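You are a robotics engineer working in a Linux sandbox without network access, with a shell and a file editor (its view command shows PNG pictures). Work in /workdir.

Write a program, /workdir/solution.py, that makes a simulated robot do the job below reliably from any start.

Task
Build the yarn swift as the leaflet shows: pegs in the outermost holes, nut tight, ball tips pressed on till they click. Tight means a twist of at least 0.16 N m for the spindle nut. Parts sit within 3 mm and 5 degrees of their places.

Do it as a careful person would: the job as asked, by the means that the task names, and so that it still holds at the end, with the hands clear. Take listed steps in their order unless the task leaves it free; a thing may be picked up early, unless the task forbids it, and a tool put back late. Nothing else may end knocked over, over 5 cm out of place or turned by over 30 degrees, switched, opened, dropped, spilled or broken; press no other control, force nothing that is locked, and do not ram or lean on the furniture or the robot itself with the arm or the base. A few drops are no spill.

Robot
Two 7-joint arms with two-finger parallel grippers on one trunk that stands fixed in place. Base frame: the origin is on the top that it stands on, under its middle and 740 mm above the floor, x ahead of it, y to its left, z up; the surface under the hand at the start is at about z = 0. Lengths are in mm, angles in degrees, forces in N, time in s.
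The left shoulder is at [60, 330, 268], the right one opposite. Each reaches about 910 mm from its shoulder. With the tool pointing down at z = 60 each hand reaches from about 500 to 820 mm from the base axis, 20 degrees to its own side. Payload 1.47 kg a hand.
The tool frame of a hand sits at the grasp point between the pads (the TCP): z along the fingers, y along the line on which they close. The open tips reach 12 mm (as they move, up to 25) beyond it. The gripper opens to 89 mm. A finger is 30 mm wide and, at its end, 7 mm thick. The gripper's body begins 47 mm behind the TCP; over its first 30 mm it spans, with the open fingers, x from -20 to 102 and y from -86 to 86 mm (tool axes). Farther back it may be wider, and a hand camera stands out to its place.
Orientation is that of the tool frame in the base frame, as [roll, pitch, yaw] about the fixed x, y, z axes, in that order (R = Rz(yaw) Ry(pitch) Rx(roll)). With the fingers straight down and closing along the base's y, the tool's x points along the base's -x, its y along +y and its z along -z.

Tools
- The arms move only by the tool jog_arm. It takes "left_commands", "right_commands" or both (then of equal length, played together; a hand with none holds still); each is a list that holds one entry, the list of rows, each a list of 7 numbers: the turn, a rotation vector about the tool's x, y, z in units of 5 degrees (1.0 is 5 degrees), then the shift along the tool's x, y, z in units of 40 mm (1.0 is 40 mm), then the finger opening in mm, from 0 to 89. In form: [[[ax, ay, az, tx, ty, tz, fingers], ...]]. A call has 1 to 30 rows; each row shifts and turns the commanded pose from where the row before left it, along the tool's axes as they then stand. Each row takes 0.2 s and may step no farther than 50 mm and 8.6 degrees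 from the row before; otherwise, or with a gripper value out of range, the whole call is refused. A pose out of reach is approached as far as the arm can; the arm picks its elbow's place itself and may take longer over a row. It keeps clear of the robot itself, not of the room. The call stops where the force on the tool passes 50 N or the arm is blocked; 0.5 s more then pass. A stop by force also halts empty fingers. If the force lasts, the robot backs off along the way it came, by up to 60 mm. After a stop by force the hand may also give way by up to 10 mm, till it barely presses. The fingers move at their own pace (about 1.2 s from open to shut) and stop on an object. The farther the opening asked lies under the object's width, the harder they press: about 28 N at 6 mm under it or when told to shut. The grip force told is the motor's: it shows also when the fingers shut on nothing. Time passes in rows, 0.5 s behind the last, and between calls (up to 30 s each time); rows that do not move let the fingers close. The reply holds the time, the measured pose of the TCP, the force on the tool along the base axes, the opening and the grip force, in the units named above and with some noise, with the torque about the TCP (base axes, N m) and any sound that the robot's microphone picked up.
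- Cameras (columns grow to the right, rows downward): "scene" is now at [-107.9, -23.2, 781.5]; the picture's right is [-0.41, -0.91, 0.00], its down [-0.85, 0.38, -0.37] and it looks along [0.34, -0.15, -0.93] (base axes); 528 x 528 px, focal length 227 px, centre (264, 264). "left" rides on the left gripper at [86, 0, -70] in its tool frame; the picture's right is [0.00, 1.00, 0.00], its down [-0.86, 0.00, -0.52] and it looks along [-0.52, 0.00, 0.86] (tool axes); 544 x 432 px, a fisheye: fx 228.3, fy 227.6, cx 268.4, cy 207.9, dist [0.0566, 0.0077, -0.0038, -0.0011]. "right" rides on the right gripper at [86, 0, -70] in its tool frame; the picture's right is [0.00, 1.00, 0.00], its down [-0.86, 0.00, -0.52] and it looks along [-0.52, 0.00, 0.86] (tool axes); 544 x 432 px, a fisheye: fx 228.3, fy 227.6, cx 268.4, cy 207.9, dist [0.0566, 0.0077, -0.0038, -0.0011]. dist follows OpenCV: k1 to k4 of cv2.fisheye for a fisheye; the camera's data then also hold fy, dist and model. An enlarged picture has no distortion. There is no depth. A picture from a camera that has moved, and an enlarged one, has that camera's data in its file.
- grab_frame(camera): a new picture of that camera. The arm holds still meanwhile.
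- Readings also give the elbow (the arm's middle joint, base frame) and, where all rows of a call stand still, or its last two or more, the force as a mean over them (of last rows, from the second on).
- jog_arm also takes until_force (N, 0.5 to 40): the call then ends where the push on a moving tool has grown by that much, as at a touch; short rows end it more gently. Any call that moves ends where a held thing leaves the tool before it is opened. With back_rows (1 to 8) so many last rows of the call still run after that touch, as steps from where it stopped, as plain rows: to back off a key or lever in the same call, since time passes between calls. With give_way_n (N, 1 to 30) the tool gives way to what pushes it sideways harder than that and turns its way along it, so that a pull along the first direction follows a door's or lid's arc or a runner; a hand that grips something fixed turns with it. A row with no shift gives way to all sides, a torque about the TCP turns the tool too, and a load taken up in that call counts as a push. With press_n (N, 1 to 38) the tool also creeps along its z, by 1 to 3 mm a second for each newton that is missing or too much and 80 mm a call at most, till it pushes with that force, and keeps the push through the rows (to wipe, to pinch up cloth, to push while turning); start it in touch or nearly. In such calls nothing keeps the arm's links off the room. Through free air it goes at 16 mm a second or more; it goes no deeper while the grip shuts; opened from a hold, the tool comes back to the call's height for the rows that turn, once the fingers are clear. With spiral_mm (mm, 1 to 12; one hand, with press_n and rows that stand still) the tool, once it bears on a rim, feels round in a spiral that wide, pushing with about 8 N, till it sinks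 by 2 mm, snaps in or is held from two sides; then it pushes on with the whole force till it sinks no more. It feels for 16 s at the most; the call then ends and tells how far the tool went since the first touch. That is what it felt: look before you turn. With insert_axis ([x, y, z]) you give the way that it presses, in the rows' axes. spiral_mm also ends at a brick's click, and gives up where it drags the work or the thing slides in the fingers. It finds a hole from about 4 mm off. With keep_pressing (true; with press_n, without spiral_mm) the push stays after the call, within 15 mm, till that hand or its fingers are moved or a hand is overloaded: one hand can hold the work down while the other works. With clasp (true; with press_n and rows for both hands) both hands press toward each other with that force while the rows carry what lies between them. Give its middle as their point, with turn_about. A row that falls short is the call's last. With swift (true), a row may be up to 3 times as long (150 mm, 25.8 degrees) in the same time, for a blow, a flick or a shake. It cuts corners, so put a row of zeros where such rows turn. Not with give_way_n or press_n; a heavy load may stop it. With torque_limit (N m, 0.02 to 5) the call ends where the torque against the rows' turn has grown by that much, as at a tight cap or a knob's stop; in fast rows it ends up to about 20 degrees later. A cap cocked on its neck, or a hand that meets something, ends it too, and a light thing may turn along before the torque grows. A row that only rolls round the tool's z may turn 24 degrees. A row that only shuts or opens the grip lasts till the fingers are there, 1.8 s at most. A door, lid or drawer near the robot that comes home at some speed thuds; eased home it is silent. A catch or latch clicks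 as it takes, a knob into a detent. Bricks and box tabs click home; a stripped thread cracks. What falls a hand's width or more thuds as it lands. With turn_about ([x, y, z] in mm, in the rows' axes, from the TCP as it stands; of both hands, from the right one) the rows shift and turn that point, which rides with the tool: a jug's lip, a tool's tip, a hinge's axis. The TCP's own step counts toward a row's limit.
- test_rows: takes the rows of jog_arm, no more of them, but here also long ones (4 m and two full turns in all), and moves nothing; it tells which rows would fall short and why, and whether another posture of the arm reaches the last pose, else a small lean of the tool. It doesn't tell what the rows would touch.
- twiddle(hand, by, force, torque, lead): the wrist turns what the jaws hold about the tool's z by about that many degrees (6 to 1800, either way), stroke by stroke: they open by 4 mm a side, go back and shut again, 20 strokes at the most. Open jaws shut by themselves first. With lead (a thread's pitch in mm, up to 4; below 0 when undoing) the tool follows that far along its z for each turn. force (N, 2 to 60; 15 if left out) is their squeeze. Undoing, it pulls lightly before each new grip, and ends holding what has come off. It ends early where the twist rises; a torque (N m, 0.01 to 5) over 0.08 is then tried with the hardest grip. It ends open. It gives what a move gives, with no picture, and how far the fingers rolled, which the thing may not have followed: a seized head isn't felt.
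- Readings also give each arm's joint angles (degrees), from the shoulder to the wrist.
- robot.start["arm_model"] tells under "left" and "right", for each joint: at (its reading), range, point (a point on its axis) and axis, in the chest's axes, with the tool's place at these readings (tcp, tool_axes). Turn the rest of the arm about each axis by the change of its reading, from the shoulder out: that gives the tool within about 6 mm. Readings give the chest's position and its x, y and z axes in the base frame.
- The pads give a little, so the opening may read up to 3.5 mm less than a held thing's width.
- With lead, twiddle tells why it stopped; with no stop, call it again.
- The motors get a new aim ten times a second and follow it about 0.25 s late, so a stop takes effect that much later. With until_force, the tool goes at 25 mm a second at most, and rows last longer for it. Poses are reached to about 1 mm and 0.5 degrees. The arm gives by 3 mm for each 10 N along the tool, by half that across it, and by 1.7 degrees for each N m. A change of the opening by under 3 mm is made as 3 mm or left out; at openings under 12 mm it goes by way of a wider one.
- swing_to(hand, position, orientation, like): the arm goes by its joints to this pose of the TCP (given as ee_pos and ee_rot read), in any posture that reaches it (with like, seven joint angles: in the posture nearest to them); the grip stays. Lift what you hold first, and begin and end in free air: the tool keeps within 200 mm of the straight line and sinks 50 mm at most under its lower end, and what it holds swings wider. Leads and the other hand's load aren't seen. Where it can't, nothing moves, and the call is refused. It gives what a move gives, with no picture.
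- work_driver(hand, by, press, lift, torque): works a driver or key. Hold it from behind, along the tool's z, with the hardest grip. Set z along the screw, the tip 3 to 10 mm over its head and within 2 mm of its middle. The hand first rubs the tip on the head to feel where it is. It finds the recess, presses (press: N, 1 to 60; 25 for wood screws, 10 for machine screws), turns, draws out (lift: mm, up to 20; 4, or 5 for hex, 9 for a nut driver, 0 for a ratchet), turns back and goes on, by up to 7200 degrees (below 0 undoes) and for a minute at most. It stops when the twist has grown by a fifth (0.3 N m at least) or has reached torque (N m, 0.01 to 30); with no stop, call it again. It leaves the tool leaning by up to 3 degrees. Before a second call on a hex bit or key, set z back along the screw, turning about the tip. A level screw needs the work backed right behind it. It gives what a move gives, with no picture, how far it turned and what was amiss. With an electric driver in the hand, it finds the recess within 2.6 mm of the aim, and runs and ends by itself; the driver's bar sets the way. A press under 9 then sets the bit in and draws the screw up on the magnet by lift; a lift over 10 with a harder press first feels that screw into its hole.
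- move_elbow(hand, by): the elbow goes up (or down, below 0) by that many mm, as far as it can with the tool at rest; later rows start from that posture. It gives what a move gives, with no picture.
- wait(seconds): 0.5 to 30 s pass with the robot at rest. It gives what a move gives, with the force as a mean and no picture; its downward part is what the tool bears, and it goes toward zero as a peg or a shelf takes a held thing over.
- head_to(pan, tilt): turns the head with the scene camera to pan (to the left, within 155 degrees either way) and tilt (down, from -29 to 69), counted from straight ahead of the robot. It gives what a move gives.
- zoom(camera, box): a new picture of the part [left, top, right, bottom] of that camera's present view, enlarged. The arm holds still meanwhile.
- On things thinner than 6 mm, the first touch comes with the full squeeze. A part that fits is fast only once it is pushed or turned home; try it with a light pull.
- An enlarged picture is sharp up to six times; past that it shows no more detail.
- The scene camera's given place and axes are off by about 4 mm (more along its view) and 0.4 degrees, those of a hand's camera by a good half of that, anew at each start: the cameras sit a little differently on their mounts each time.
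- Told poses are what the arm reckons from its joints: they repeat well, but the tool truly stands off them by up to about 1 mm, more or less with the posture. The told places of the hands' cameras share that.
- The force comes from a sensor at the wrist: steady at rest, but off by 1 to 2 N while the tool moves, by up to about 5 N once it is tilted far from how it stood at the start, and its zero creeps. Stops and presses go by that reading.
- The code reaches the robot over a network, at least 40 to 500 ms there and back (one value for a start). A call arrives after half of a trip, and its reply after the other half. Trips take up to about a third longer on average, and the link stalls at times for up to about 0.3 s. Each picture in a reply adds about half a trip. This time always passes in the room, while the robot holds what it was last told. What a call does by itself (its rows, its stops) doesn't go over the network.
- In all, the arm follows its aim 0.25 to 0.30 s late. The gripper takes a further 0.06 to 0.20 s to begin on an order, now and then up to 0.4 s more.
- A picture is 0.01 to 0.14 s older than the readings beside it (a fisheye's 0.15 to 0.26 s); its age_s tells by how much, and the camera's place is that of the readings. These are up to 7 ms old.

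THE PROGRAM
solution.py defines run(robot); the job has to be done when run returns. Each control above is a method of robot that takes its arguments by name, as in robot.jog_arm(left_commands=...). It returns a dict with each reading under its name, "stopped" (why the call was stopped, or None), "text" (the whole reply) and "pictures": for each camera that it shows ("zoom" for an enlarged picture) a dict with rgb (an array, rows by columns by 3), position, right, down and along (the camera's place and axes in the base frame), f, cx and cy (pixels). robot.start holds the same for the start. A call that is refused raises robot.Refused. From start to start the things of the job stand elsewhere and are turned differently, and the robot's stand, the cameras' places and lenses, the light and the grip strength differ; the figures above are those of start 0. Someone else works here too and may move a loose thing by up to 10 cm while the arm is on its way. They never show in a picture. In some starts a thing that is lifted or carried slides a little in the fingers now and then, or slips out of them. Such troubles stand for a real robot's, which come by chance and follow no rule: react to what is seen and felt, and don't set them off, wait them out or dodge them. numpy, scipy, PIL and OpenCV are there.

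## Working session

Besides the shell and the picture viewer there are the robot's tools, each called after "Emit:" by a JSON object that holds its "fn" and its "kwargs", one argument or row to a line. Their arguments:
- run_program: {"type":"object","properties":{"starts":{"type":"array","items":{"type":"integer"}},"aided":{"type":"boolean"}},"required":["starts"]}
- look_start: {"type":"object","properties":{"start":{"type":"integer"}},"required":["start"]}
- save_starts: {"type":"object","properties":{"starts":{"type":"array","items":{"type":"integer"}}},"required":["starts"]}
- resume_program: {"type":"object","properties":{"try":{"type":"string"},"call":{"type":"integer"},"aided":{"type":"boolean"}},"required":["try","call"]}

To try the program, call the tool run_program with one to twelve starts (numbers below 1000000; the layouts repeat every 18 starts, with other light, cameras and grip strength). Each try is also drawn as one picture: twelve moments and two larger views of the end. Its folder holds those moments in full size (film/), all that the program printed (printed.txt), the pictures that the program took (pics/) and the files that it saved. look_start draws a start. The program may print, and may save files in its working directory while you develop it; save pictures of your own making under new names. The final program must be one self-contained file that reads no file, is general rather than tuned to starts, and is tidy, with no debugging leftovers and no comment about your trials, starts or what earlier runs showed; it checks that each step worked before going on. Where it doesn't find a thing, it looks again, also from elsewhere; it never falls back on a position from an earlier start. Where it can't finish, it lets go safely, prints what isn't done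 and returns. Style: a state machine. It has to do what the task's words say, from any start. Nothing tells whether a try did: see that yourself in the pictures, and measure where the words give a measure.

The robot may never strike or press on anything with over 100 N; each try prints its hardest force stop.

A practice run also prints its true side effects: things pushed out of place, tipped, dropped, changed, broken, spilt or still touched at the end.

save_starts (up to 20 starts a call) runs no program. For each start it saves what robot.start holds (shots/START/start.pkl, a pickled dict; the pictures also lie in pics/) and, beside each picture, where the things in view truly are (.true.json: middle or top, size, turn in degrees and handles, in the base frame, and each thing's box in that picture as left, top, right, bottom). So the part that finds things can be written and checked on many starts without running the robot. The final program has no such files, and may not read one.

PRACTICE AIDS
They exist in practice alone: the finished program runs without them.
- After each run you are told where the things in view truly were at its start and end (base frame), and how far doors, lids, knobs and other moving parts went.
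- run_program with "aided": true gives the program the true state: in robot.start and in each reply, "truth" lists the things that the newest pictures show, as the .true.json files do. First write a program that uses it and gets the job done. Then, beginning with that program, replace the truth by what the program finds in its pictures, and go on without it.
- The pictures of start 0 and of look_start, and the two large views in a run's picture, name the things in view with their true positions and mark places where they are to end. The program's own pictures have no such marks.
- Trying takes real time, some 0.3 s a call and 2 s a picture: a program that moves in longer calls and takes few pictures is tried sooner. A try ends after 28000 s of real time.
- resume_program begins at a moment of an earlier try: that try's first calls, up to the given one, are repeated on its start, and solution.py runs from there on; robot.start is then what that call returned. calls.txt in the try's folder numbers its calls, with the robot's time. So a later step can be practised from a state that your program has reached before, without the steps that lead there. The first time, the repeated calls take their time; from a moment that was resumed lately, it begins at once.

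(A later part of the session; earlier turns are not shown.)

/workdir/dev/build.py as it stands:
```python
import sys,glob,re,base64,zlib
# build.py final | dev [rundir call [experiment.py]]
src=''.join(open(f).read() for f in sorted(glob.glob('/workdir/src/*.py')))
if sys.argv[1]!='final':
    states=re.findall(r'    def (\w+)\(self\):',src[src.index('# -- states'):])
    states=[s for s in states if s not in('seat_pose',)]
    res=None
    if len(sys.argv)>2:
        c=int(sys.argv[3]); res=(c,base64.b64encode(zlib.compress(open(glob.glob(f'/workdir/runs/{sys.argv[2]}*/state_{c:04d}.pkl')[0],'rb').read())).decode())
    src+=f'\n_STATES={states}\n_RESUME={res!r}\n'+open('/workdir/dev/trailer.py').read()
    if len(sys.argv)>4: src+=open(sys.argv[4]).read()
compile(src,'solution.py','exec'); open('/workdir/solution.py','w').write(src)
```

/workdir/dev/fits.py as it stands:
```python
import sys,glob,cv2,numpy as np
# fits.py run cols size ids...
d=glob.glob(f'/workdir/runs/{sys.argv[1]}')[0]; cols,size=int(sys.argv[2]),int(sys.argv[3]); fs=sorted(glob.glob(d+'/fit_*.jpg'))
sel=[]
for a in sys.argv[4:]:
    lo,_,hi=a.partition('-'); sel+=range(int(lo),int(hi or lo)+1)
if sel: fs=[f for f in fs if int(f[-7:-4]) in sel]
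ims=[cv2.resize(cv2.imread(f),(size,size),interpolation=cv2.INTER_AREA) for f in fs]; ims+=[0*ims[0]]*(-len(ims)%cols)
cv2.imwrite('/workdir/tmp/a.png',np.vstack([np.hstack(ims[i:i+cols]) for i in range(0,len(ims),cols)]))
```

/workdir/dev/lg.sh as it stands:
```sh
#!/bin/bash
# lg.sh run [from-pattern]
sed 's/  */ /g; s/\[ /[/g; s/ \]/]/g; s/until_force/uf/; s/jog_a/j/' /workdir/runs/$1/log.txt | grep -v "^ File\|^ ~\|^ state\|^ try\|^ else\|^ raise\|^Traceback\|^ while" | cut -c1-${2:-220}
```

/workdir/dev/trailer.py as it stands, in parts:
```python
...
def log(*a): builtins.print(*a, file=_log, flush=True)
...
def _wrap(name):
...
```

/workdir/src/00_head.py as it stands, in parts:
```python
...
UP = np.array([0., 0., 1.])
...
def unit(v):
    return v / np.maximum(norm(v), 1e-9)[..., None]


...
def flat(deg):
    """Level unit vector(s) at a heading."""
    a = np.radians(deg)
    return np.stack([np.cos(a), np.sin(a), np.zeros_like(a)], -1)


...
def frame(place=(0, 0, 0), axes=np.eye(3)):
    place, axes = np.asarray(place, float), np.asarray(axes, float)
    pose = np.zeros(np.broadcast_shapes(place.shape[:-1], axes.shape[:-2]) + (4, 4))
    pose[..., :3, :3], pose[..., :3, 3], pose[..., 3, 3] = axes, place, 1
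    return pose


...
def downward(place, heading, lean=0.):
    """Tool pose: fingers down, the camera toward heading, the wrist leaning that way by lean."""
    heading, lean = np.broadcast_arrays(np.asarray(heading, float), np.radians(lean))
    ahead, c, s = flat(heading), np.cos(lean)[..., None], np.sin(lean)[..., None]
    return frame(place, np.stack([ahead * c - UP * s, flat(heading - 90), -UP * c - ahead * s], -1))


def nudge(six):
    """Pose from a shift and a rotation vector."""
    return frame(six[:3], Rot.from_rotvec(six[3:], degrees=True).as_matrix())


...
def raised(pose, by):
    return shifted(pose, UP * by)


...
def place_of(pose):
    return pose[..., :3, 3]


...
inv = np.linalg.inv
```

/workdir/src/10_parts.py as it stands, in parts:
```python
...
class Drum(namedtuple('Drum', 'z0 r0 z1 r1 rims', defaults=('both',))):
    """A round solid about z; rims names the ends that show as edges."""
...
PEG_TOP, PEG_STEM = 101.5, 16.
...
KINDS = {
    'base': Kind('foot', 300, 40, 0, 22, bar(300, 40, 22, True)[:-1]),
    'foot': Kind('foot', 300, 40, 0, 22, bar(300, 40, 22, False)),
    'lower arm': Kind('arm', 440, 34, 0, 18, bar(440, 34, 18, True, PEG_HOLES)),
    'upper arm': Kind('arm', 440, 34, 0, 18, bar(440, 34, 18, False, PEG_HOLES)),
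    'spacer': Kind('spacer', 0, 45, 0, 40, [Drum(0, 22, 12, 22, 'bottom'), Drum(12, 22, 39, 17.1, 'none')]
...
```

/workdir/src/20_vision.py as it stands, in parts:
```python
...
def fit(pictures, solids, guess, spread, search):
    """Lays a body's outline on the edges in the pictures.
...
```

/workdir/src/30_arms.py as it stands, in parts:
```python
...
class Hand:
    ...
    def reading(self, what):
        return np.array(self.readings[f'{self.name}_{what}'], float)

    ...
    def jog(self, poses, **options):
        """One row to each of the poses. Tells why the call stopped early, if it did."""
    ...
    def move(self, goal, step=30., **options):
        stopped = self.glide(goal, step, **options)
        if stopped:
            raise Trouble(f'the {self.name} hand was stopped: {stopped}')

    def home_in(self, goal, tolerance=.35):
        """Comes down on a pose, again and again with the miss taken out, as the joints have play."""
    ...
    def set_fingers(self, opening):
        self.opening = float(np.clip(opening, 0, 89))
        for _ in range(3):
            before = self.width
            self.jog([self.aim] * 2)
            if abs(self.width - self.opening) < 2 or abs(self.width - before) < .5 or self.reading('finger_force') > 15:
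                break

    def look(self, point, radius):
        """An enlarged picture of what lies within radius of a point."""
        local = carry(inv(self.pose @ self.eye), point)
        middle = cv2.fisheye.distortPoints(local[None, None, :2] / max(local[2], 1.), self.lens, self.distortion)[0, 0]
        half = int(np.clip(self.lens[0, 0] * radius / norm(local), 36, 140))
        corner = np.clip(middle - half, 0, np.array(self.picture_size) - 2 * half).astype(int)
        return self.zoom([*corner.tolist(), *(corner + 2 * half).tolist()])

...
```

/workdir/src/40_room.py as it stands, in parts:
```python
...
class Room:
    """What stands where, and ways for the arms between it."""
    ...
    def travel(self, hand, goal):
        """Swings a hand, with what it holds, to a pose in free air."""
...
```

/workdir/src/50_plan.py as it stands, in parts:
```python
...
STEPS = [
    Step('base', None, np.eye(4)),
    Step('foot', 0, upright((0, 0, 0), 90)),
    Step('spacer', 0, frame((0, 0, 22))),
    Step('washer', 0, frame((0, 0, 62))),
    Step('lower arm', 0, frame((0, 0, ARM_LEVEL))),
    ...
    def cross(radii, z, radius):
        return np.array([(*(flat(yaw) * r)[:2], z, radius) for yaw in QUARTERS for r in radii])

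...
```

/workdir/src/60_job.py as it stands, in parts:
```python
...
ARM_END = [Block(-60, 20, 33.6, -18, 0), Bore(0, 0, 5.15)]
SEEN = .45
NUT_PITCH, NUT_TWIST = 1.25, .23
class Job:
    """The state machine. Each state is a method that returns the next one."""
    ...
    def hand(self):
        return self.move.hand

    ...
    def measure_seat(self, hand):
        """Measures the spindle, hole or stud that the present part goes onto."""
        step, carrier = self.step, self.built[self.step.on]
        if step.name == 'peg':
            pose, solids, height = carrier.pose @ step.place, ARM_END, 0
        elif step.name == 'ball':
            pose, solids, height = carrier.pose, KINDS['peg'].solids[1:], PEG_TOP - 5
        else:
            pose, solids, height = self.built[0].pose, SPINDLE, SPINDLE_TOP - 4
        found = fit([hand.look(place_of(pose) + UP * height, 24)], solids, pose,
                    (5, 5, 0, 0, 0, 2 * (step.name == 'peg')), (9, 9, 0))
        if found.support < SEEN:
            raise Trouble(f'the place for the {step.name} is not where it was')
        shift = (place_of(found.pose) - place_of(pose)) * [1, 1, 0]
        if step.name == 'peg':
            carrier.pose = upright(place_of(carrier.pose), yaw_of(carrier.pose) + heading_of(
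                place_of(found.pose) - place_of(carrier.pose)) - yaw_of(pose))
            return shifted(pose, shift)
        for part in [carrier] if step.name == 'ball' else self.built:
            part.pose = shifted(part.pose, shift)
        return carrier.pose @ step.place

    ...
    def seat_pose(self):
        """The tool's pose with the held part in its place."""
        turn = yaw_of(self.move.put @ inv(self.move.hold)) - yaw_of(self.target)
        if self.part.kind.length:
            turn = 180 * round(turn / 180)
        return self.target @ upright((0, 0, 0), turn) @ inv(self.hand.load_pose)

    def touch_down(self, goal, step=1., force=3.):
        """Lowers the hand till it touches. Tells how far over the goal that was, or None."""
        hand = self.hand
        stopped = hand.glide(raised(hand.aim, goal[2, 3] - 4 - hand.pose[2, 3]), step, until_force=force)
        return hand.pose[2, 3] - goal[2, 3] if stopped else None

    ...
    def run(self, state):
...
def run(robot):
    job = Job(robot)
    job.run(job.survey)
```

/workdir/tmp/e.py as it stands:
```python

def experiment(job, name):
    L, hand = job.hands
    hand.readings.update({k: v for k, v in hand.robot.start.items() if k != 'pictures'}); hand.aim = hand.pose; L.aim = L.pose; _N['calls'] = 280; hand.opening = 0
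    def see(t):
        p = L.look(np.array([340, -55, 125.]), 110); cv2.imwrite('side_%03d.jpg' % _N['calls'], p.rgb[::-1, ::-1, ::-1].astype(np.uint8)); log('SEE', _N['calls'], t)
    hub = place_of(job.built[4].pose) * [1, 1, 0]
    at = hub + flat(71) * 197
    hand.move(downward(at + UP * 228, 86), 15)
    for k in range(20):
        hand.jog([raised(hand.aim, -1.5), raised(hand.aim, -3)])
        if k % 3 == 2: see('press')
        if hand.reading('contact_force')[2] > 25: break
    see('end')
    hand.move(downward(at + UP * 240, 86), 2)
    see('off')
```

View /workdir/tmp/a.png

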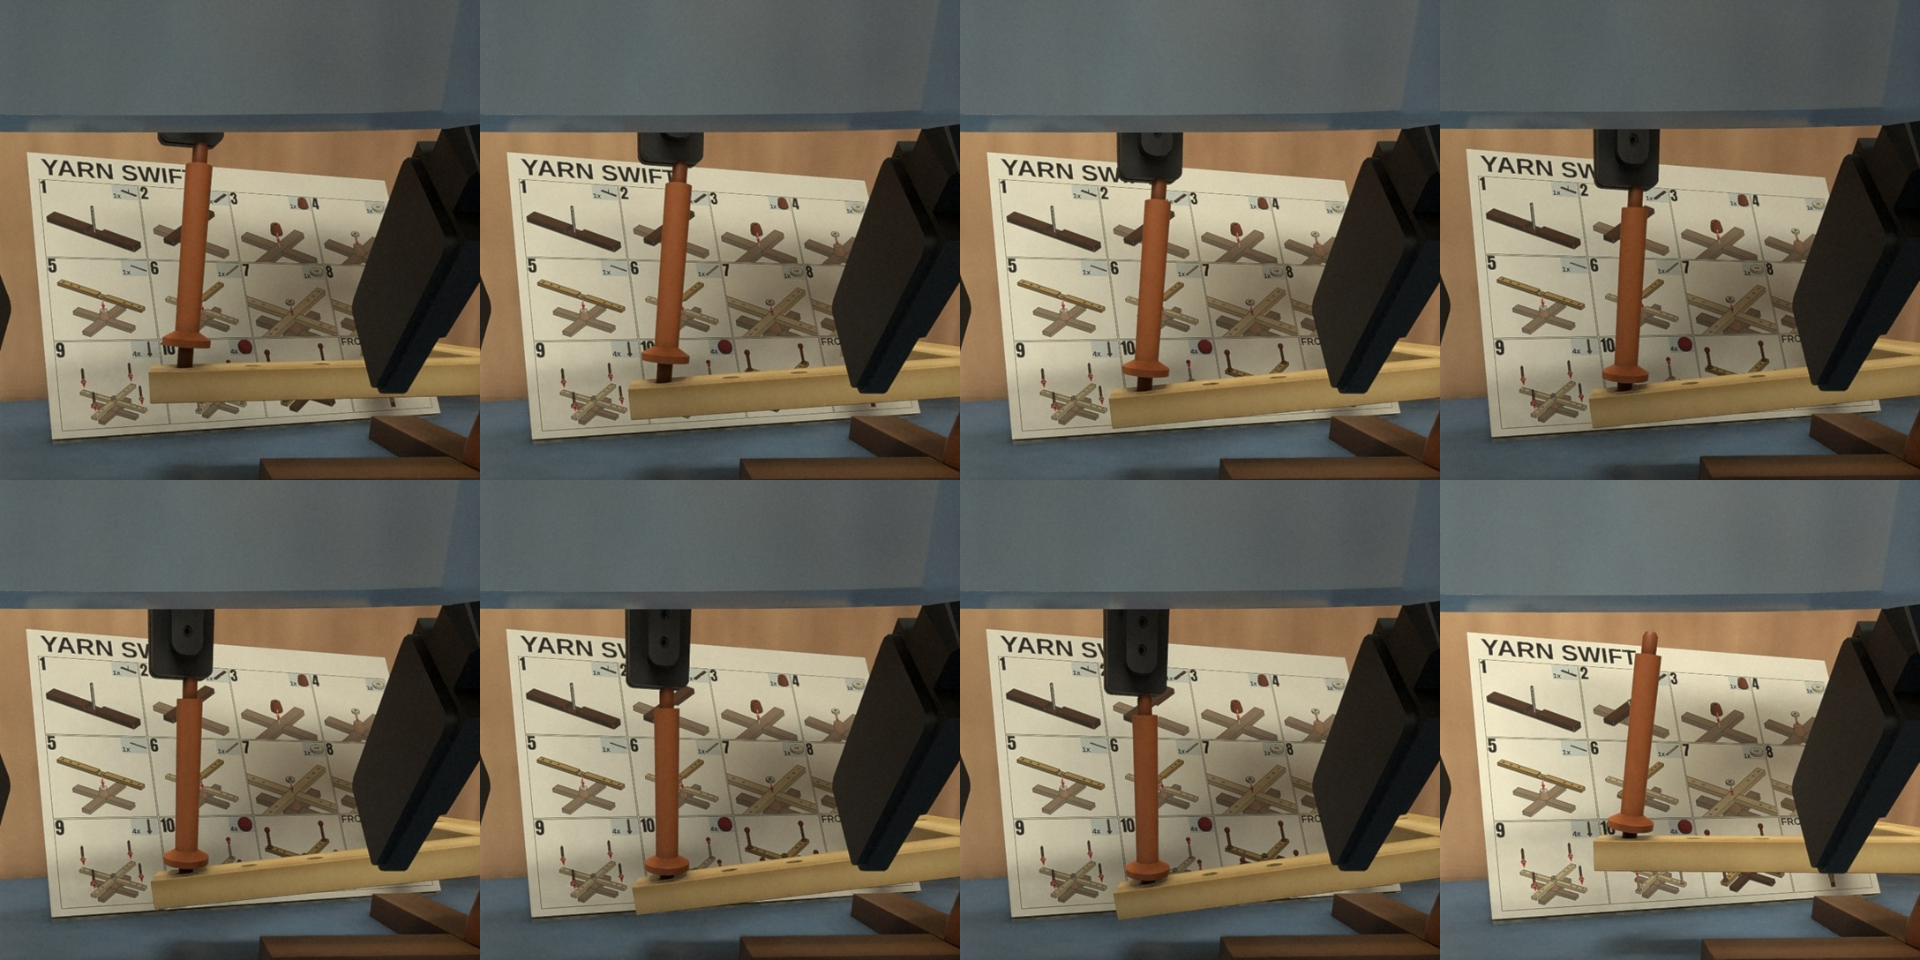

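```bash
cd /workdir && cat > tmp/common.py <<'E'

def sync(job, call):
    h = job.hands[0]; h.readings.update({k: v for k, v in h.robot.start.items() if k != 'pictures'}); _N['calls'] = call
    for h in job.hands: h.aim = h.pose
def watch(job):
    L = job.hands[0]
    job.room.travel(L, downward(np.array([347,-35,115.])+flat(160)*170,160,40))
def see(job, t='', z=125):
    p = job.hands[0].look(np.array([340, -55, z]), 110); cv2.imwrite('side_%03d.jpg' % _N['calls'], p.rgb[::-1, ::-1, ::-1].astype(np.uint8)); log('SEE', _N['calls'], t)
def rocker(job):
    hub = place_of(job.built[4].pose); out = unit((place_of(job.target) - hub) * [1, 1, 0]); pivot = hub + out * 10
    return lambda a: frame(pivot) @ nudge([0, 0, 0, *(np.cross(UP, out) * a)]) @ frame(-pivot)
E
cat tmp/common.py - > tmp/e.py <<'E'
def experiment(job, name):
    sync(job, 270); watch(job); hand = job.hand
    seat, rock = job.seat_pose(), rocker(job)
    see(job)
    job.touch_down(raised(seat, 16), 1, 4)
    hand.jog([rock(a) @ raised(seat, 11) for a in np.linspace(0, 4.3, 10)])
    see(job); h = 11; rest = .6
    for k in range(14):
        F = hand.reading('contact_force')[2] - rest; a = 4.3 + .11 * F
        log('   F %.1f a %.1f h' % (F, a), place_of(inv(rock(a)) @ hand.pose) - place_of(seat))
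        if F > 14: break
        hand.jog([rock(a) @ raised(seat, h - 1), rock(a) @ raised(seat, h - 2)]); h -= 2
        if k % 3 == 2: see(job)
    see(job)
    hand.jog([rock(a * s) @ raised(seat, h * max(2 * s - 1, 0)) for s in np.linspace(1, 0, 12)])
    hand.set_fingers(26); see(job)
    hand.move(raised(hand.aim, 85), 15); see(job)
    p = hand.look(place_of(job.target) + UP * 45, 75)
    fit([p], KINDS['peg'].solids, job.target, (3, 3, 0, 2, 2, 0), (4, 4, 0))
E
cat > dev/sides.py <<'E'
import cv2,glob,sys,numpy as np
f=sorted(glob.glob(f'/workdir/runs/{sys.argv[1]}*/side*'))
ims=[cv2.resize(cv2.imread(x)[100:,60:-40],(400,400)) for x in f]; ims+=[0*ims[0]]*(-len(ims)%5)
cv2.imwrite('/workdir/tmp/a.png',np.vstack([np.hstack(ims[i:i+5]) for i in range(0,len(ims),5)]))
E
python3 dev/build.py dev 023_start16 262 tmp/e.py
```

```text
(no output)
```

Emit:
{"fn": "resume_program", "kwargs": {
  "try": "023_start16",
  "call": 270
}}

```text
start 16: the program ran to its end; ended at 643 s after 30 calls; force stops 0; side effects: none; picture: runs/027_start16/film.png
truly, at the start (base frame, mm): 
truly, at the end (base frame, mm): swift base middle [282.0, -224.0, 58.0], turned -108.0 degrees; cross foot middle [282.0, -224.0, 11.0], turned -17.0 degrees; swift arm middle [282.0, -225.0, 79.0], turned 71.0 degrees; swift arm middle [282.0, -225.0, 79.0], turned -19.0 degrees; yarn peg middle [205.0, -515.0, 64.0], turned -81.0 degrees; yarn peg middle [260.0, -506.0, 64.0], turned -81.0 degrees; yarn peg middle [346.0, -34.0, 130.0], turned -5.0 degrees; yarn peg middle [368.0, -489.0, 64.0], turned -81.0 degrees; spindle nut middle [282.0, -224.0, 105.0], turned 171.0 degrees; ball tip middle [347.0, -574.0, 12.0], turned -8.0 degrees; leaflet middle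 [590.0, -182.0, 133.0], turned -94.0 degrees
```

```bash
cd /workdir; dev/lg.sh 027_start16 170 | head -50; python3 dev/sides.py 027; cp runs/027_start16/fit_001.jpg tmp/b.jpg
```

```text
 271 604s swing l [179.2 537.7 199.8] [-180. 0. 59.8] F [-0.9 0.3 0.5] T [-5 -15 2] w 88.7 0.1
 272 607s swing l [354.1 360.2 162.9] [-158.8 18.3 -59.3] F [-1. 0.2 -0.1] T [-1 -17 -6] w 88.7 0.0
 273 609s swing l [186.7 22.5 115.2] [180. 39.9 159.9] F [-0.8 0.3 0.1] T [-2 -11 2] w 88.7 0.1
SEE 274 
 275 613s j r 13 {'uf': 4} [346.4 -34.2 169.6] [179.9 0.1 85.9] F [-0.1 -0.1 0.9] T [6 -1 2] w 13.9 27.9
 276 616s j r 10 [348.4 -27.5 155.] [-178.8 4. 85.8] F [-0.8 -0.6 2.2] T [-6 -6 2] w 13.9 27.7
SEE 277 
 F 1.6 a 4.5 h [-0.2 -0.3 12.]
 278 618s j r 2 [349. -27.9 152.9] [-178.8 4. 85.8] F [-0.6 -0.7 3.8] T [-8 -2 3] w 13.9 27.9
 F 3.2 a 4.7 h [0.3 -0.8 10.5]
 279 619s j r 2 [349.4 -27.2 150.7] [-178.7 4.5 85.8] F [-0.9 -0.6 4.6] T [-8 -6 2] w 13.9 28.0
 F 4.0 a 4.7 h [0.7 -0.1 8.6]
 280 620s j r 2 [349. -27.2 149.3] [-178.7 4.6 85.8] F [-0.9 -1.3 5.3] T [-7 -1 1] w 13.9 27.8
SEE 281 
 F 4.7 a 4.8 h [0.3 -0.1 7.5]
 282 622s j r 2 [349.5 -27.5 147.5] [-178.7 4.5 85.7] F [-0.4 -0.7 6.4] T [-10 -3 2] w 13.9 27.4
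 F 5.8 a 4.9 h [0.8 -0.5 6.1]
 283 623s j r 2 [349.3 -27.5 145.3] [-178.7 4.5 85.8] F [-0.7 -1. 6.6] T [-9 0 3] w 13.9 27.7
 F 6.0 a 5.0 h [0.7 -0.3 4.]
 284 625s j r 2 [348.6 -27.3 143.] [-178.8 4.5 85.8] F [-0.7 -0.7 6.8] T [-11 -4 2] w 13.9 28.2
SEE 285 
 F 6.2 a 5.0 h [0. 0. 1.7]
 286 626s j r 2 [348.6 -27.3 140.8] [-178.8 4.5 85.8] F [-0.7 -1. 6.7] T [-6 -4 2] w 13.9 27.9
 F 6.1 a 5.0 h [0.1 0.2 -0.5]
 287 628s j r 2 [348.9 -27.3 139.] [-178.8 4.5 85.8] F [-0.8 -1.3 6.7] T [-7 -5 3] w 13.9 28.5
 F 6.1 a 5.0 h [0.4 0.4 -2.3]
 288 629s j r 2 [349.3 -27. 137.7] [-178.7 4.5 85.7] F [-1.2 -1.1 8.1] T [-14 1 0] w 13.9 28.2
SEE 289 
 F 7.5 a 5.1 h [0.8 0.6 -3.]
 290 631s j r 2 [349.2 -27.1 136.8] [-178.8 4.4 85.8] F [-0.9 -1.2 10.1] T [-10 2 2] w 13.9 27.7
 F 9.5 a 5.3 h [0.6 0.2 -3.2]
 291 632s j r 2 [349.9 -26.8 135.6] [-178.7 4.7 85.7] F [-1.3 -1.9 13.] T [-14 5 1] w 13.9 27.9
 F 12.4 a 5.7 h [1.2 0.2 -3.3]
 292 634s j r 2 [350.4 -26.3 134.2] [-178.6 4.9 85.9] F [-0.8 -1.4 15.4] T [-9 8 2] w 13.9 28.5
SEE 293 
 F 14.8 a 5.9 h [1.6 0.5 -3.7]
SEE 294 
 295 638s j r 12 [346.3 -34.8 157.7] [179.9 0. 86.1] F [-0.1 1.2 0.5] T [2 -5 1] w 13.9 27.8
 296 639s j r 2 [346.3 -34.7 157.6] [179.9 0. 86.1] F [-0.4 0.1 0.4] T [-1 -4 1] w 25.7 0.0
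SEE 297 
 298 642s j r 6 [345.8 -34.5 243.4] [179.8 0. 86.1] F [-0.8 -0.1 0.3] T [2 -11 1] w 25.7 0.1
SEE 299 
 fit 1 experiment sup 0.71 n 226 at [346.2 -35.8 88.] d [-0.9 -0.1 0.] [0.1 0. -0.]
```

View /workdir/tmp/a.png

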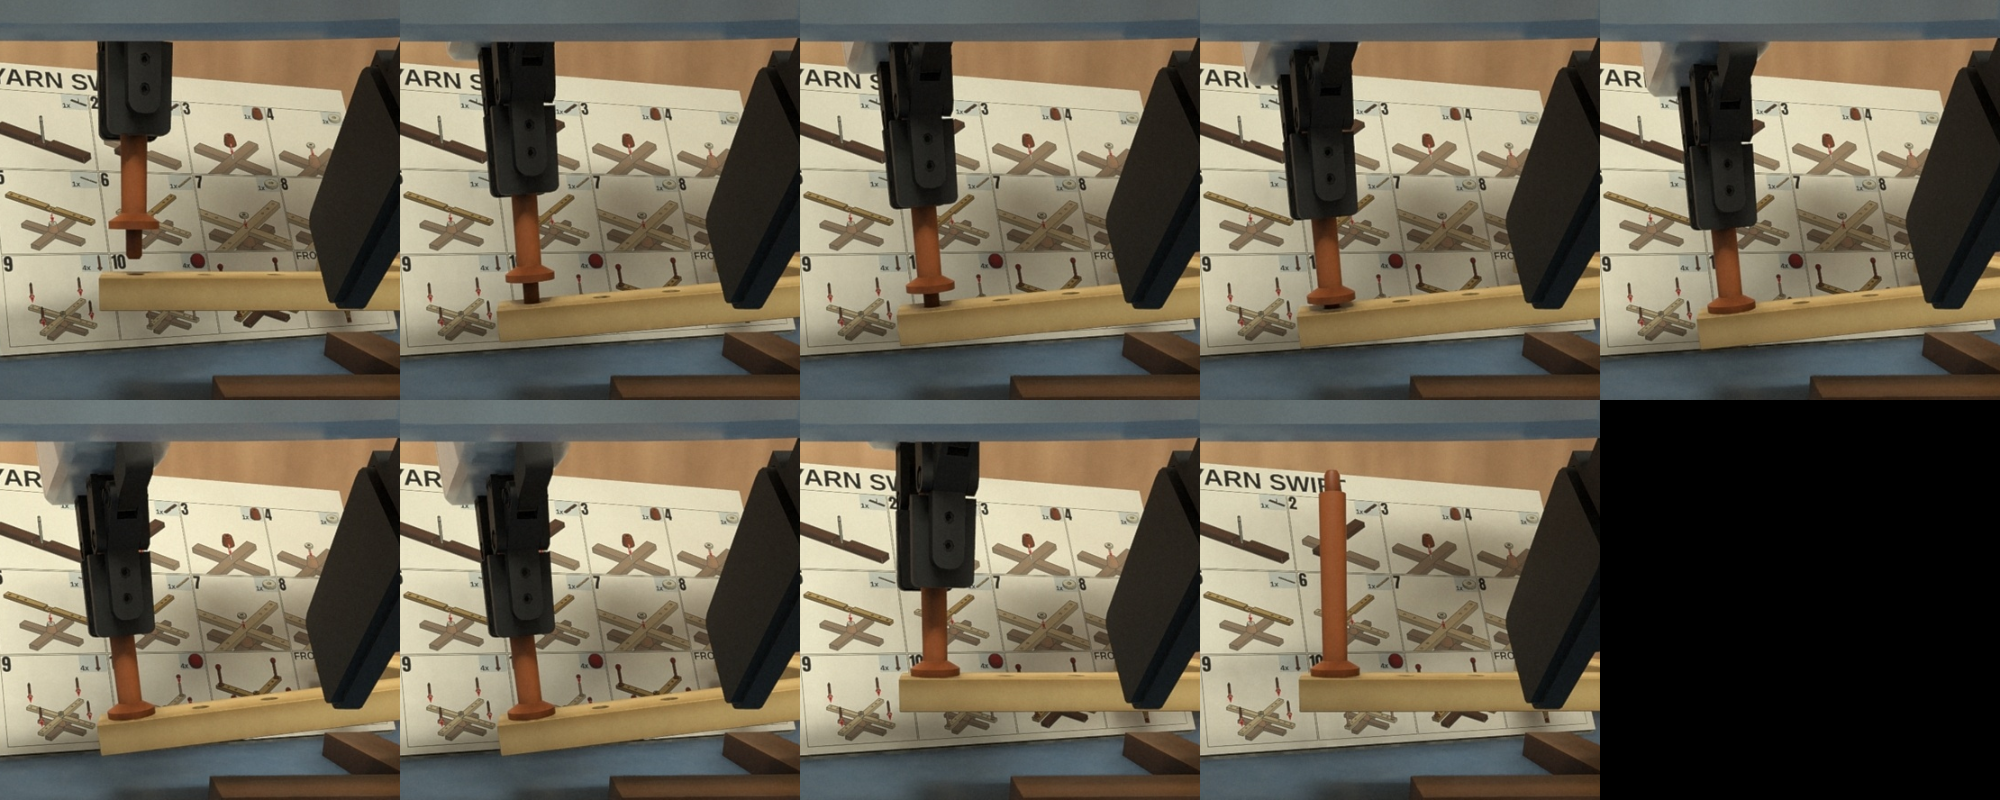

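View /workdir/tmp/b.jpg

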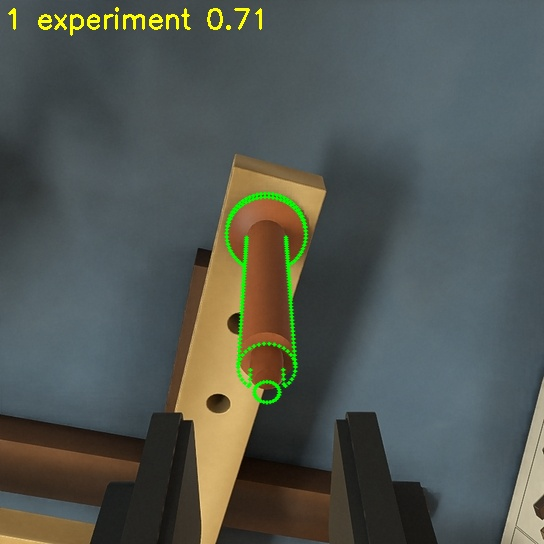

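```bash
cd /workdir && python3 - <<'E'
p='src/60_job.py'; s=open(p).read()
s=s.replace("KINDS['peg'].solids[1:], PEG_TOP - 5","PEG_END, PEG_TOP - 5")
s=s.replace("SEEN = .45","PEG_END = [Drum(80, 7, 91.3, 7, 'top'), *KINDS['peg'].solids[2:]]\nSEEN = .45")
open(p,'w').write(s)
E
cat tmp/common.py - > tmp/e.py <<'E'
def experiment(job, name):
    sync(job, 299); hand = job.hand; hand.opening = 26
    job.part.pose = job.target; job.part.fitted = True; job.built.append(job.part); hand.load = None
    STEPS[9] = STEPS[12]; job.troubles = 2; job.parked.add('left')
    job.room.obstacles = (lambda f: lambda h, without=(): [o for o in f(h, without) if not o.pad])(job.room.obstacles)
    def press_on(s):
        seat, rock = job.seat_pose(), rocker(job); log('seat', place_of(seat))
        hand.home_in(raised(seat, 14)); see(job, z=170)
        job.touch_down(raised(seat, 10), 1, 4); see(job, z=170)
        hand.jog([rock(a) @ raised(seat, 6) for a in np.linspace(0, 4.3, 10)])
        see(job, z=170); h = 6; rest = .6
        for k in range(20):
            F = hand.reading('contact_force')[2] - rest; a = 5 + .11 * F
            log('   F %.1f a %.1f h' % (F, a), place_of(inv(rock(a)) @ hand.pose) - place_of(seat))
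            if F > 25: break
            hand.jog([rock(a) @ raised(seat, h - .7), rock(a) @ raised(seat, h - 1.4)]); h -= 1.4
            if k % 3 == 2: see(job, z=170)
        see(job, z=170)
        hand.jog([rock(a * s) @ raised(seat, h * max(2 * s - 1, 0)) for s in np.linspace(1, 0, 12)])
        hand.set_fingers(42); see(job, z=170)
        hand.move(raised(hand.aim, 50), 15); see(job, z=170)
        p = hand.look(place_of(job.target), 40)
        fit([p], KINDS['ball'].solids, job.target, (3, 3, 0, 0, 0, 0), (4, 4, 0))
    Job.press_on = press_on; _wrap('press_on'); Job.park = lambda s, h: None
    Room.obstacles = (lambda f: lambda s, h, without=(): [o for o in f(s, h, without) if not o.pad])(Room.obstacles); del job.room.obstacles
    job.run(job.choose)
E
sed -i 's/np.array(\[340, -55, z\]), 110/np.array([340, -55, z]), 110 if z < 150 else 70/; s/\[::-1, ::-1, ::-1\]/[::-1, ::-1, ::-1]/' tmp/e.py
python3 - <<'E'
s=open('/workdir/tmp/e.py').read()
s=s.replace("    job.run(job.choose)","    L = job.hands[0]; L.move(downward(np.array([347,-35,165.])+flat(160)*170,160,45), 20)\n    job.run(job.choose)")
open('/workdir/tmp/e.py','w').write(s)
E
python3 dev/build.py dev 023_start16 262 tmp/e.py
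```

```text
(no output)
```

Emit:
{"fn": "resume_program", "kwargs": {
  "try": "027_start16",
  "call": 299
}}

```text
start 16: the program ran to its end; ended at 717 s after 57 calls; force stops 0; side effects: none; picture: runs/028_start16/film.png
truly, at the start (base frame, mm): 
truly, at the end (base frame, mm): swift base middle [282.0, -224.0, 58.0], turned -108.0 degrees; cross foot middle [282.0, -224.0, 11.0], turned -17.0 degrees; spacer column middle [282.0, -224.0, 42.0], turned -38.0 degrees; bearing ring middle [282.0, -224.0, 92.0], turned 37.0 degrees; swift arm middle [282.0, -224.0, 79.0], turned 71.0 degrees; swift arm middle [282.0, -224.0, 79.0], turned -19.0 degrees; yarn peg middle [260.0, -506.0, 64.0], turned -81.0 degrees; yarn peg middle [348.0, -31.0, 128.0], turned -9.0 degrees; yarn peg middle [368.0, -489.0, 64.0], turned -81.0 degrees; spindle nut middle [282.0, -224.0, 105.0], turned 171.0 degrees; ball tip middle [350.0, -27.0, 188.0], turned 72.0 degrees; leaflet middle [590.0, -182.0, 133.0], turned -94.0 degrees
```

```bash
cd /workdir && dev/lg.sh 028_start16 190 | tail -62; python3 dev/fits.py 028_start16 5 400; cp tmp/a.png tmp/b.png; python3 dev/sides.py 028
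```

```text
STATE press_on call 316 built 9 ball
seat [346.3 -33.2 205.5]
 317 672s j r 2 [346.3 -34.6 227.3] [-179.9 -0.1 40.9] F [-0.9 -0.5 0.3] T [8 -10 1] w 26.9 27.8
 318 674s j r 2 [346.1 -33.2 219.6] [-179.9 -0.1 40.9] F [-0.6 -0.1 0.7] T [3 -9 2] w 26.9 27.7
SEE 319 
 320 677s j r 9 {'uf': 4} [346.2 -33.8 211.2] [-179.9 -0.1 40.9] F [-0.6 -0.1 1.] T [4 -9 2] w 26.9 27.7
SEE 321 
 322 680s j r 10 [349.5 -23.3 196.8] [177.8 3.9 40.7] F [-0.8 -0.3 1.2] T [6 -11 2] w 26.9 27.9
SEE 323 
 F 0.6 a 5.1 h [-0.7 -1.4 8.7]
 324 682s j r 2 [350.4 -21.9 193.2] [177.5 4.3 40.7] F [-0.5 -0.3 3.2] T [4 -7 2] w 26.9 28.2
 F 2.6 a 5.3 h [0.2 -0.3 6.]
 325 683s j r 2 [350.7 -21.3 192.2] [177.3 4.6 40.7] F [-0.9 -0.2 4.5] T [2 -12 2] w 26.9 27.6
 F 3.9 a 5.4 h [0.4 0.1 5.5]
 326 684s j r 2 [349.9 -21.6 190.5] [177.3 4.6 40.7] F [-0.6 -0.4 4.3] T [5 -9 1] w 26.9 28.0
SEE 327 
 F 3.7 a 5.4 h [-0.4 -0. 3.7]
 328 686s j r 2 [350.3 -21. 189.6] [177.3 4.5 40.8] F [-0.6 0.1 5.2] T [6 -11 2] w 26.9 27.7
 F 4.6 a 5.5 h [-0. 0.4 3.2]
 329 687s j r 2 [350.7 -20.9 188.6] [177.3 4.4 40.8] F [-1.1 0.1 6.8] T [5 -16 2] w 26.9 28.0
 F 6.2 a 5.7 h [0.3 0.2 2.8]
 330 689s j r 2 [351.1 -20.4 187.6] [177.1 4.6 40.8] F [-0.5 0. 8.] T [6 -9 2] w 26.9 28.1
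SEE 331 
 F 7.4 a 5.8 h [0.6 0.5 2.3]
 332 690s j r 2 [351.6 -20. 186.7] [177.2 4.5 40.8] F [-0.4 0.6 8.9] T [2 -9 2] w 26.9 27.7
 F 8.3 a 5.9 h [1.1 0.8 1.8]
 333 692s j r 2 [351.5 -19.5 185.4] [177.2 4.4 40.8] F [-0.7 -0.3 10.2] T [8 -14 2] w 26.9 28.3
 F 9.6 a 6.1 h [0.9 1.1 1.]
 334 693s j r 2 [351.8 -18.8 184.3] [177.2 4.3 40.8] F [-0.2 0.2 11.6] T [7 -9 2] w 26.9 27.8
SEE 335 
 F 11.0 a 6.2 h [1.1 1.6 0.5]
 336 695s j r 2 [351.5 -19.3 180.9] [176.8 4.8 40.8] F [-0.5 -0.1 9.5] T [6 -8 2] w 26.9 28.0 heard: snap
 F 8.9 a 6.0 h [1.1 1.9 -3.7]
 337 696s j r 2 [351.5 -19.3 181.] [176.8 4.8 40.8] F [-0.4 0. 9.1] T [7 -6 2] w 26.9 27.8
 F 8.5 a 5.9 h [1.1 2. -3.7]
 338 697s j r 2 [351.6 -19.6 180.2] [176.8 4.7 40.8] F [-0.4 0.7 11.] T [5 -9 2] w 26.9 28.1
SEE 339 
 F 10.4 a 6.1 h [1.1 1.3 -3.8]
 340 699s j r 2 [352. -18.9 179.4] [176.8 4.5 40.8] F [0. 1. 12.9] T [5 -8 2] w 26.9 27.8
 F 12.3 a 6.4 h [1.4 1.6 -3.8]
 341 700s j r 2 [352.2 -18.2 178.1] [176.8 4.5 40.8] F [-0.2 0.7 13.5] T [7 -11 5] w 26.9 27.3
 F 12.9 a 6.4 h [1.6 2.3 -4.8]
 342 702s j r 2 [352.1 -18.4 176.1] [176.9 5. 40.9] F [0. 0.3 13.3] T [9 -7 5] w 26.9 27.8
SEE 343 
 F 12.7 a 6.4 h [1.6 2.4 -6.9]
 344 703s j r 2 [351.9 -18.7 174.9] [176.9 4.9 41.] F [0.2 0.5 13.7] T [11 -6 6] w 26.9 27.9
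 F 13.1 a 6.4 h [1.4 2.1 -8.]
 345 705s j r 2 [351.9 -18.9 173.5] [176.9 5. 41.] F [0. 0.5 13.3] T [10 -8 5] w 26.4 27.6
 F 12.7 a 6.4 h [1.5 2.2 -9.6]
 346 706s j r 2 [352.2 -18.6 172.] [176.9 5. 41.] F [0. 0.4 13.] T [14 -8 6] w 26.0 28.4
SEE 347 
 F 12.4 a 6.4 h [1.8 2.7 -11.1]
 348 708s j r 2 [352.2 -19. 170.4] [176.9 4.9 41.] F [-0.4 0.6 13.] T [9 -12 7] w 26.0 27.1
 F 12.4 a 6.4 h [1.9 2.5 -12.8]
 349 709s j r 2 [352.1 -19.1 169.1] [176.9 4.9 41.] F [-0.2 0.8 13.1] T [6 -10 7] w 26.0 27.2
SEE 350 
 351 712s j r 12 [345.8 -33.1 205.] [-179.9 0.1 40.9] F [-0.8 -0.4 -0.1] T [5 -10 3] w 26.0 28.3
 352 714s j r 2 [345.7 -32.8 204.9] [-179.9 0.1 40.9] F [-0.7 -0.5 0.5] T [10 -9 2] w 41.7 0.1
SEE 353 
 354 716s j r 4 [345.7 -33.1 255.3] [-179.9 0.1 40.9] F [-0.4 -0.2 0.3] T [5 -5 2] w 41.7 0.1
SEE 355 
 fit 5 press_on sup 0.41 n 64 at [349.5 -27.8 179.3] d [5.8 -0.7 0.] [0. 0. 0.]
```

View /workdir/tmp/a.png

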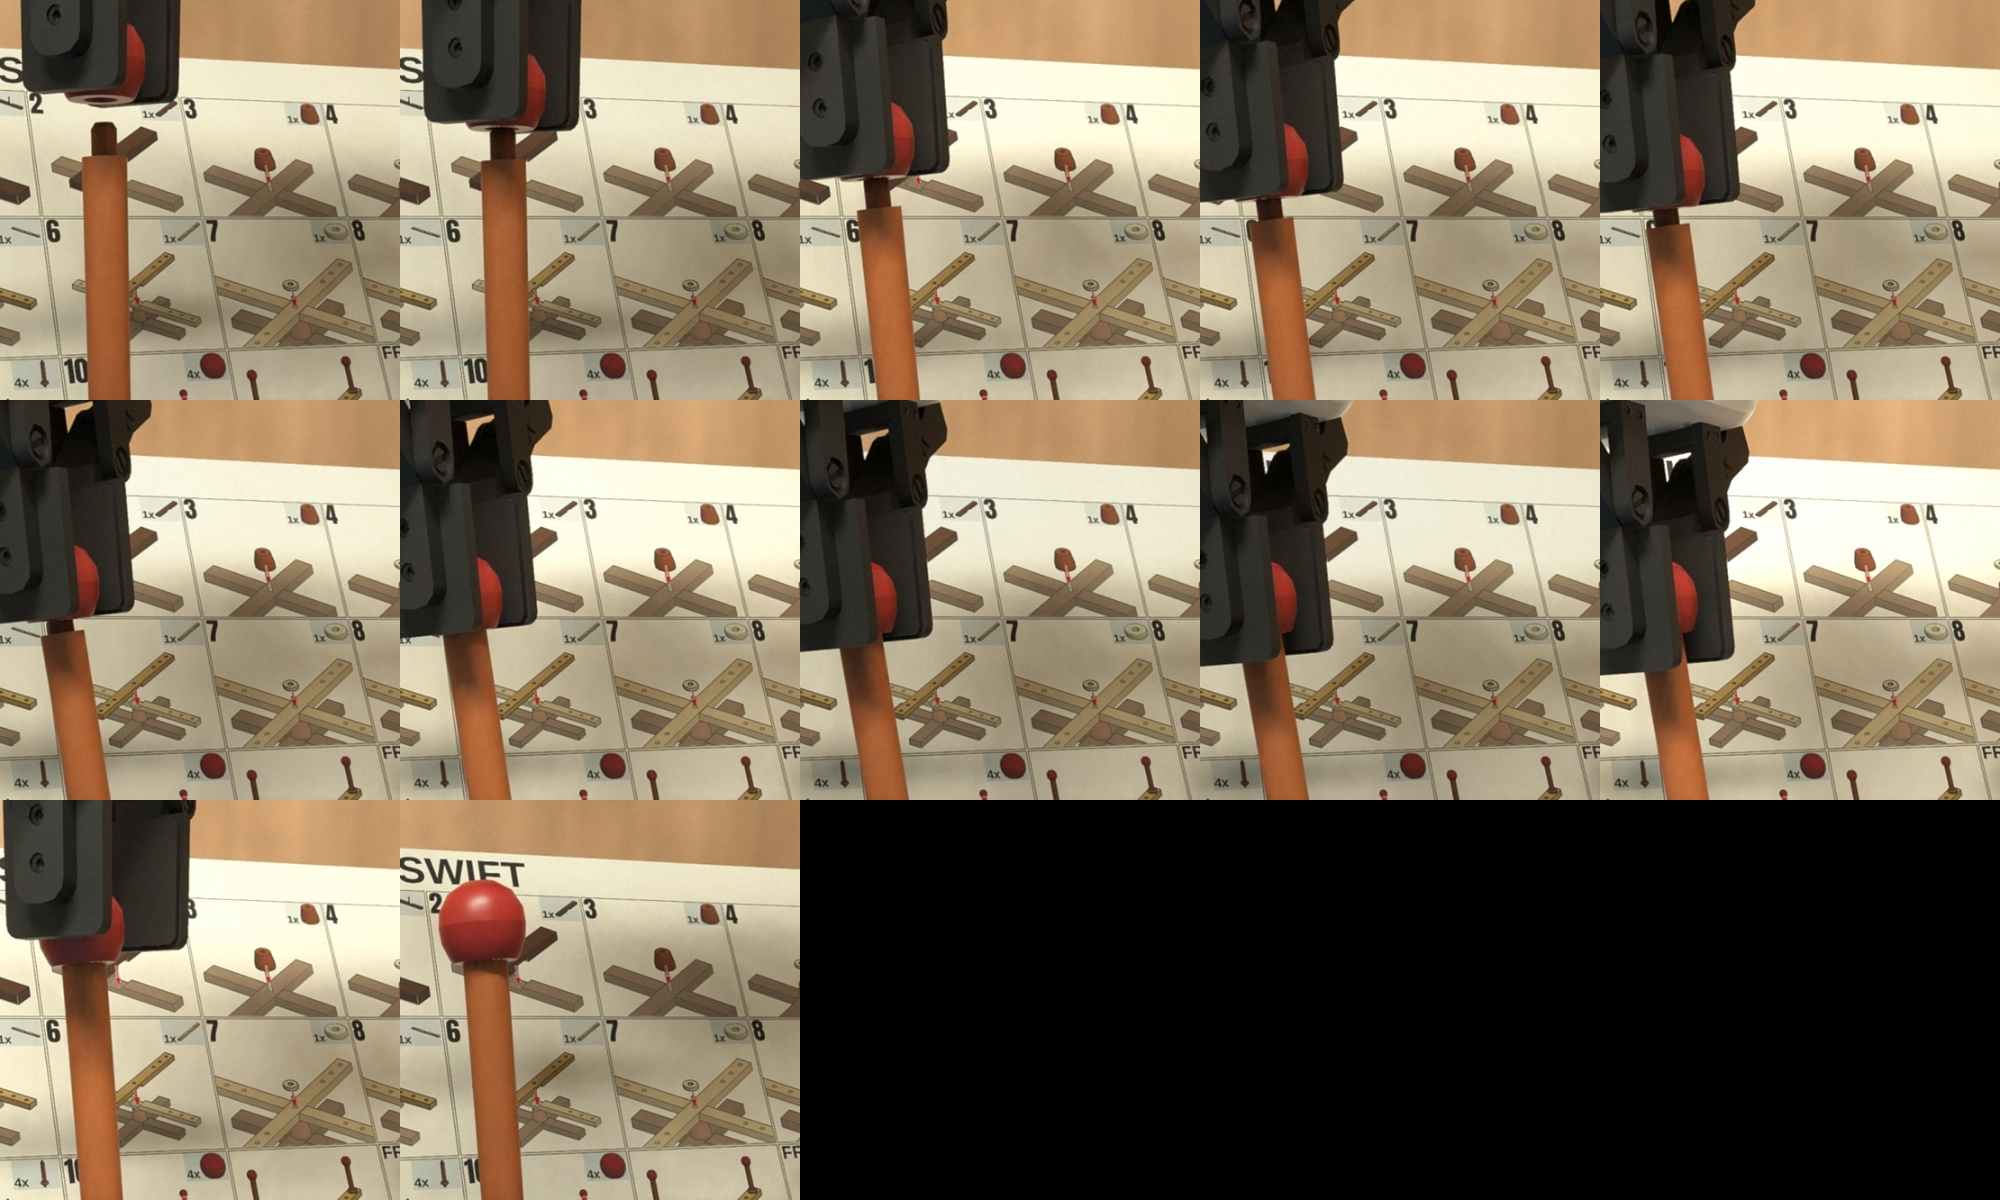

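View /workdir/tmp/b.png

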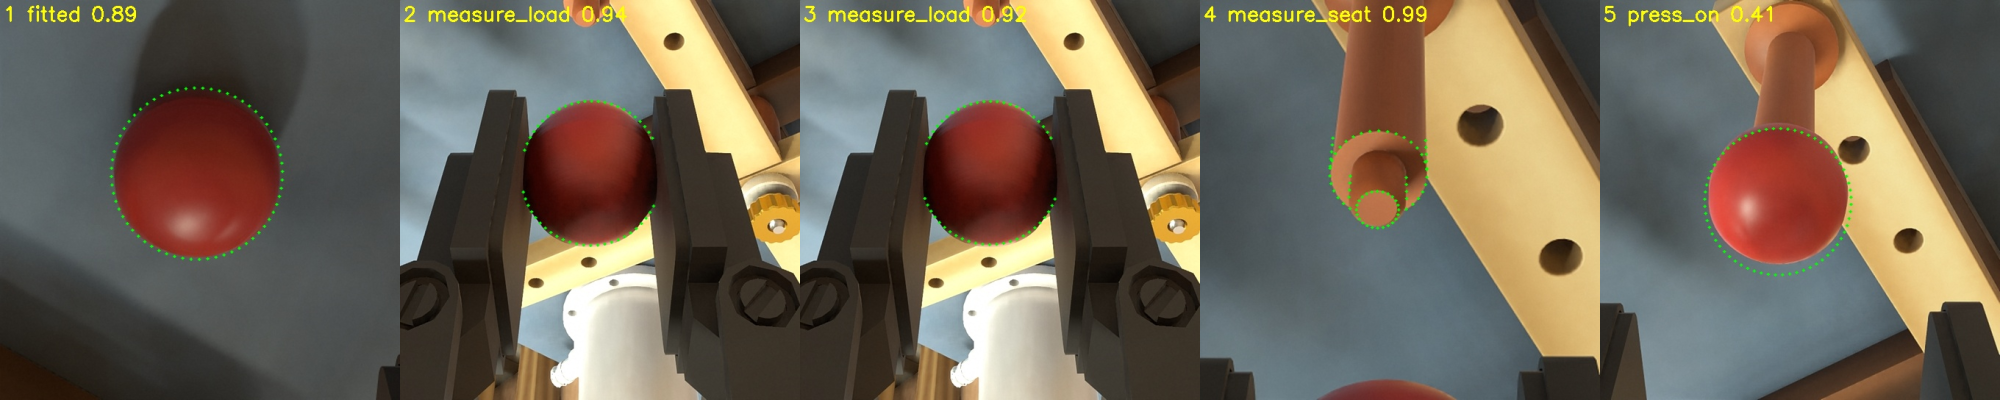

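```bash
cd /workdir && cat tmp/det.py; cat tmp/reh.py; ls runs | head -30; ls runs/009*
```

```text
exec(open('dev/lib.py').read())
N=dict(foot=2,arm=2,rack=1,leaflet=1,spacer=1,washer=2,nut=1,ball=4)
out={}
for st in range(18):
    t=time.time()
    fs=sorted(glob.glob(glob.glob(f'runs/0[01][09]_start{st}')[0]+'/pics/*zoom.png'))[:3]
    ps=[Picture(load(f)) for f in fs]; s=f'{st}:'; out[st]={}
    for k,n in N.items():
        al=sorted([f for p in ps for f in sight(p,k,n+1)],key=lambda f:-f.score); keep=[]
        for f in al:
            if all(np.any(abs(carry(inv(g.pose),place_of(f.pose))[:2])>.7*np.array([PATCHES[k].length,PATCHES[k].width or PATCHES[k].length])) for g in keep): keep.append(f)
        s+=f' {k[:2]} '+' '.join('%d'%(100*f.score) for f in keep[:n])+('|%d'%(100*keep[n].score) if len(keep)>n else '')
        out[st][k]=[f.pose for f in keep[:n]]
    print(s,'%.1f'%(time.time()-t))
pickle.dump(out,open('tmp/layouts.pkl','wb'))
exec(open('dev/lib.py').read())
import copy
def park(room,h):
    for az in ((60,30,0) if h.name=='left' else (-60,-30,0)):
        P=downward(h.chain.shoulder*[1,1,0]+flat(az)*250+UP*580,az); q,ok=h.chain.inverse(P)
        if ok[0] and room.clearance(h,q,room.walls(),gripper_balls(89))[0]>25: break
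    h.readings[h.name+'_joint angles']=q[0]
for st in map(int,sys.argv[1:]):
  room=fake_room(st); base=room.named('base')[0]
  for h in room.hands: park(room,h)
  hand=min(room.hands,key=lambda h:norm(h.chain.shoulder-place_of(base.pose))); other=[h for h in room.hands if h is not hand][0]
  parts0=room.parts
  for n,(site,sc) in enumerate(rank_sites(room,hand)):
    if n>5: break
    room.parts=copy.deepcopy(parts0); t=time.time(); s=''; good=True
    for step in STEPS:
        T=site@step.place; c=[p for p in room.named(step.name) if not p.fitted]
        r=best_move(room,hand,c,T)
        if r: p,m=r; s+=f' {step.name[0]}{m.score:.0f}'
        else:
            p=c[0]; b=[x for x in room.parts if x.fitted and norm(place_of(x.pose)[:2]-place_of(T)[:2])<10]
            put=max(ease(room,hand,T@turns_of(p.name)@h,rise_over(p.name,T),room.obstacles(hand,without=b+[p]),GRIPS[p.name].width+14)[0].max() for h,_ in holds_of(p.name))
            s+=f' {step.name[0]}'+('R' if put>-99 and not p.kind.length else 'X'); good&=s[-1]=='R'
        p.pose,p.fitted=T,True
    print(st,place_of(site)[:2].round(),'%.0f sc%.0f'%(yaw_of(site),sc),s,'%.0fs'%(time.time()-t)); room.parts=parts0
    if good: break
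001_start0
003_start0
004_start17
005_start17
006_start17
007_start17
008_start17
009_start0
009_start1
009_start2
009_start3
009_start4
009_start5
009_start6
009_start7
009_start8
010_start10
010_start11
010_start12
010_start13
010_start14
010_start15
010_start16
010_start17
010_start9
011_start12
012_start12
013_start16
013_start3
014_start16
runs/009_start0:
calls.txt
film
film.png
pics
printed.txt
solution.py

runs/009_start1:
calls.txt
film
film.png
pics
printed.txt
solution.py

runs/009_start2:
calls.txt
film
film.png
pics
printed.txt
solution.py

runs/009_start3:
calls.txt
film
film.png
pics
printed.txt
solution.py

runs/009_start4:
calls.txt
film
film.png
pics
printed.txt
solution.py

runs/009_start5:
calls.txt
film
film.png
pics
printed.txt
solution.py

runs/009_start6:
calls.txt
film
film.png
pics
printed.txt
solution.py

runs/009_start7:
calls.txt
film
film.png
pics
printed.txt
solution.py

runs/009_start8:
calls.txt
film
film.png
pics
printed.txt
solution.py
```

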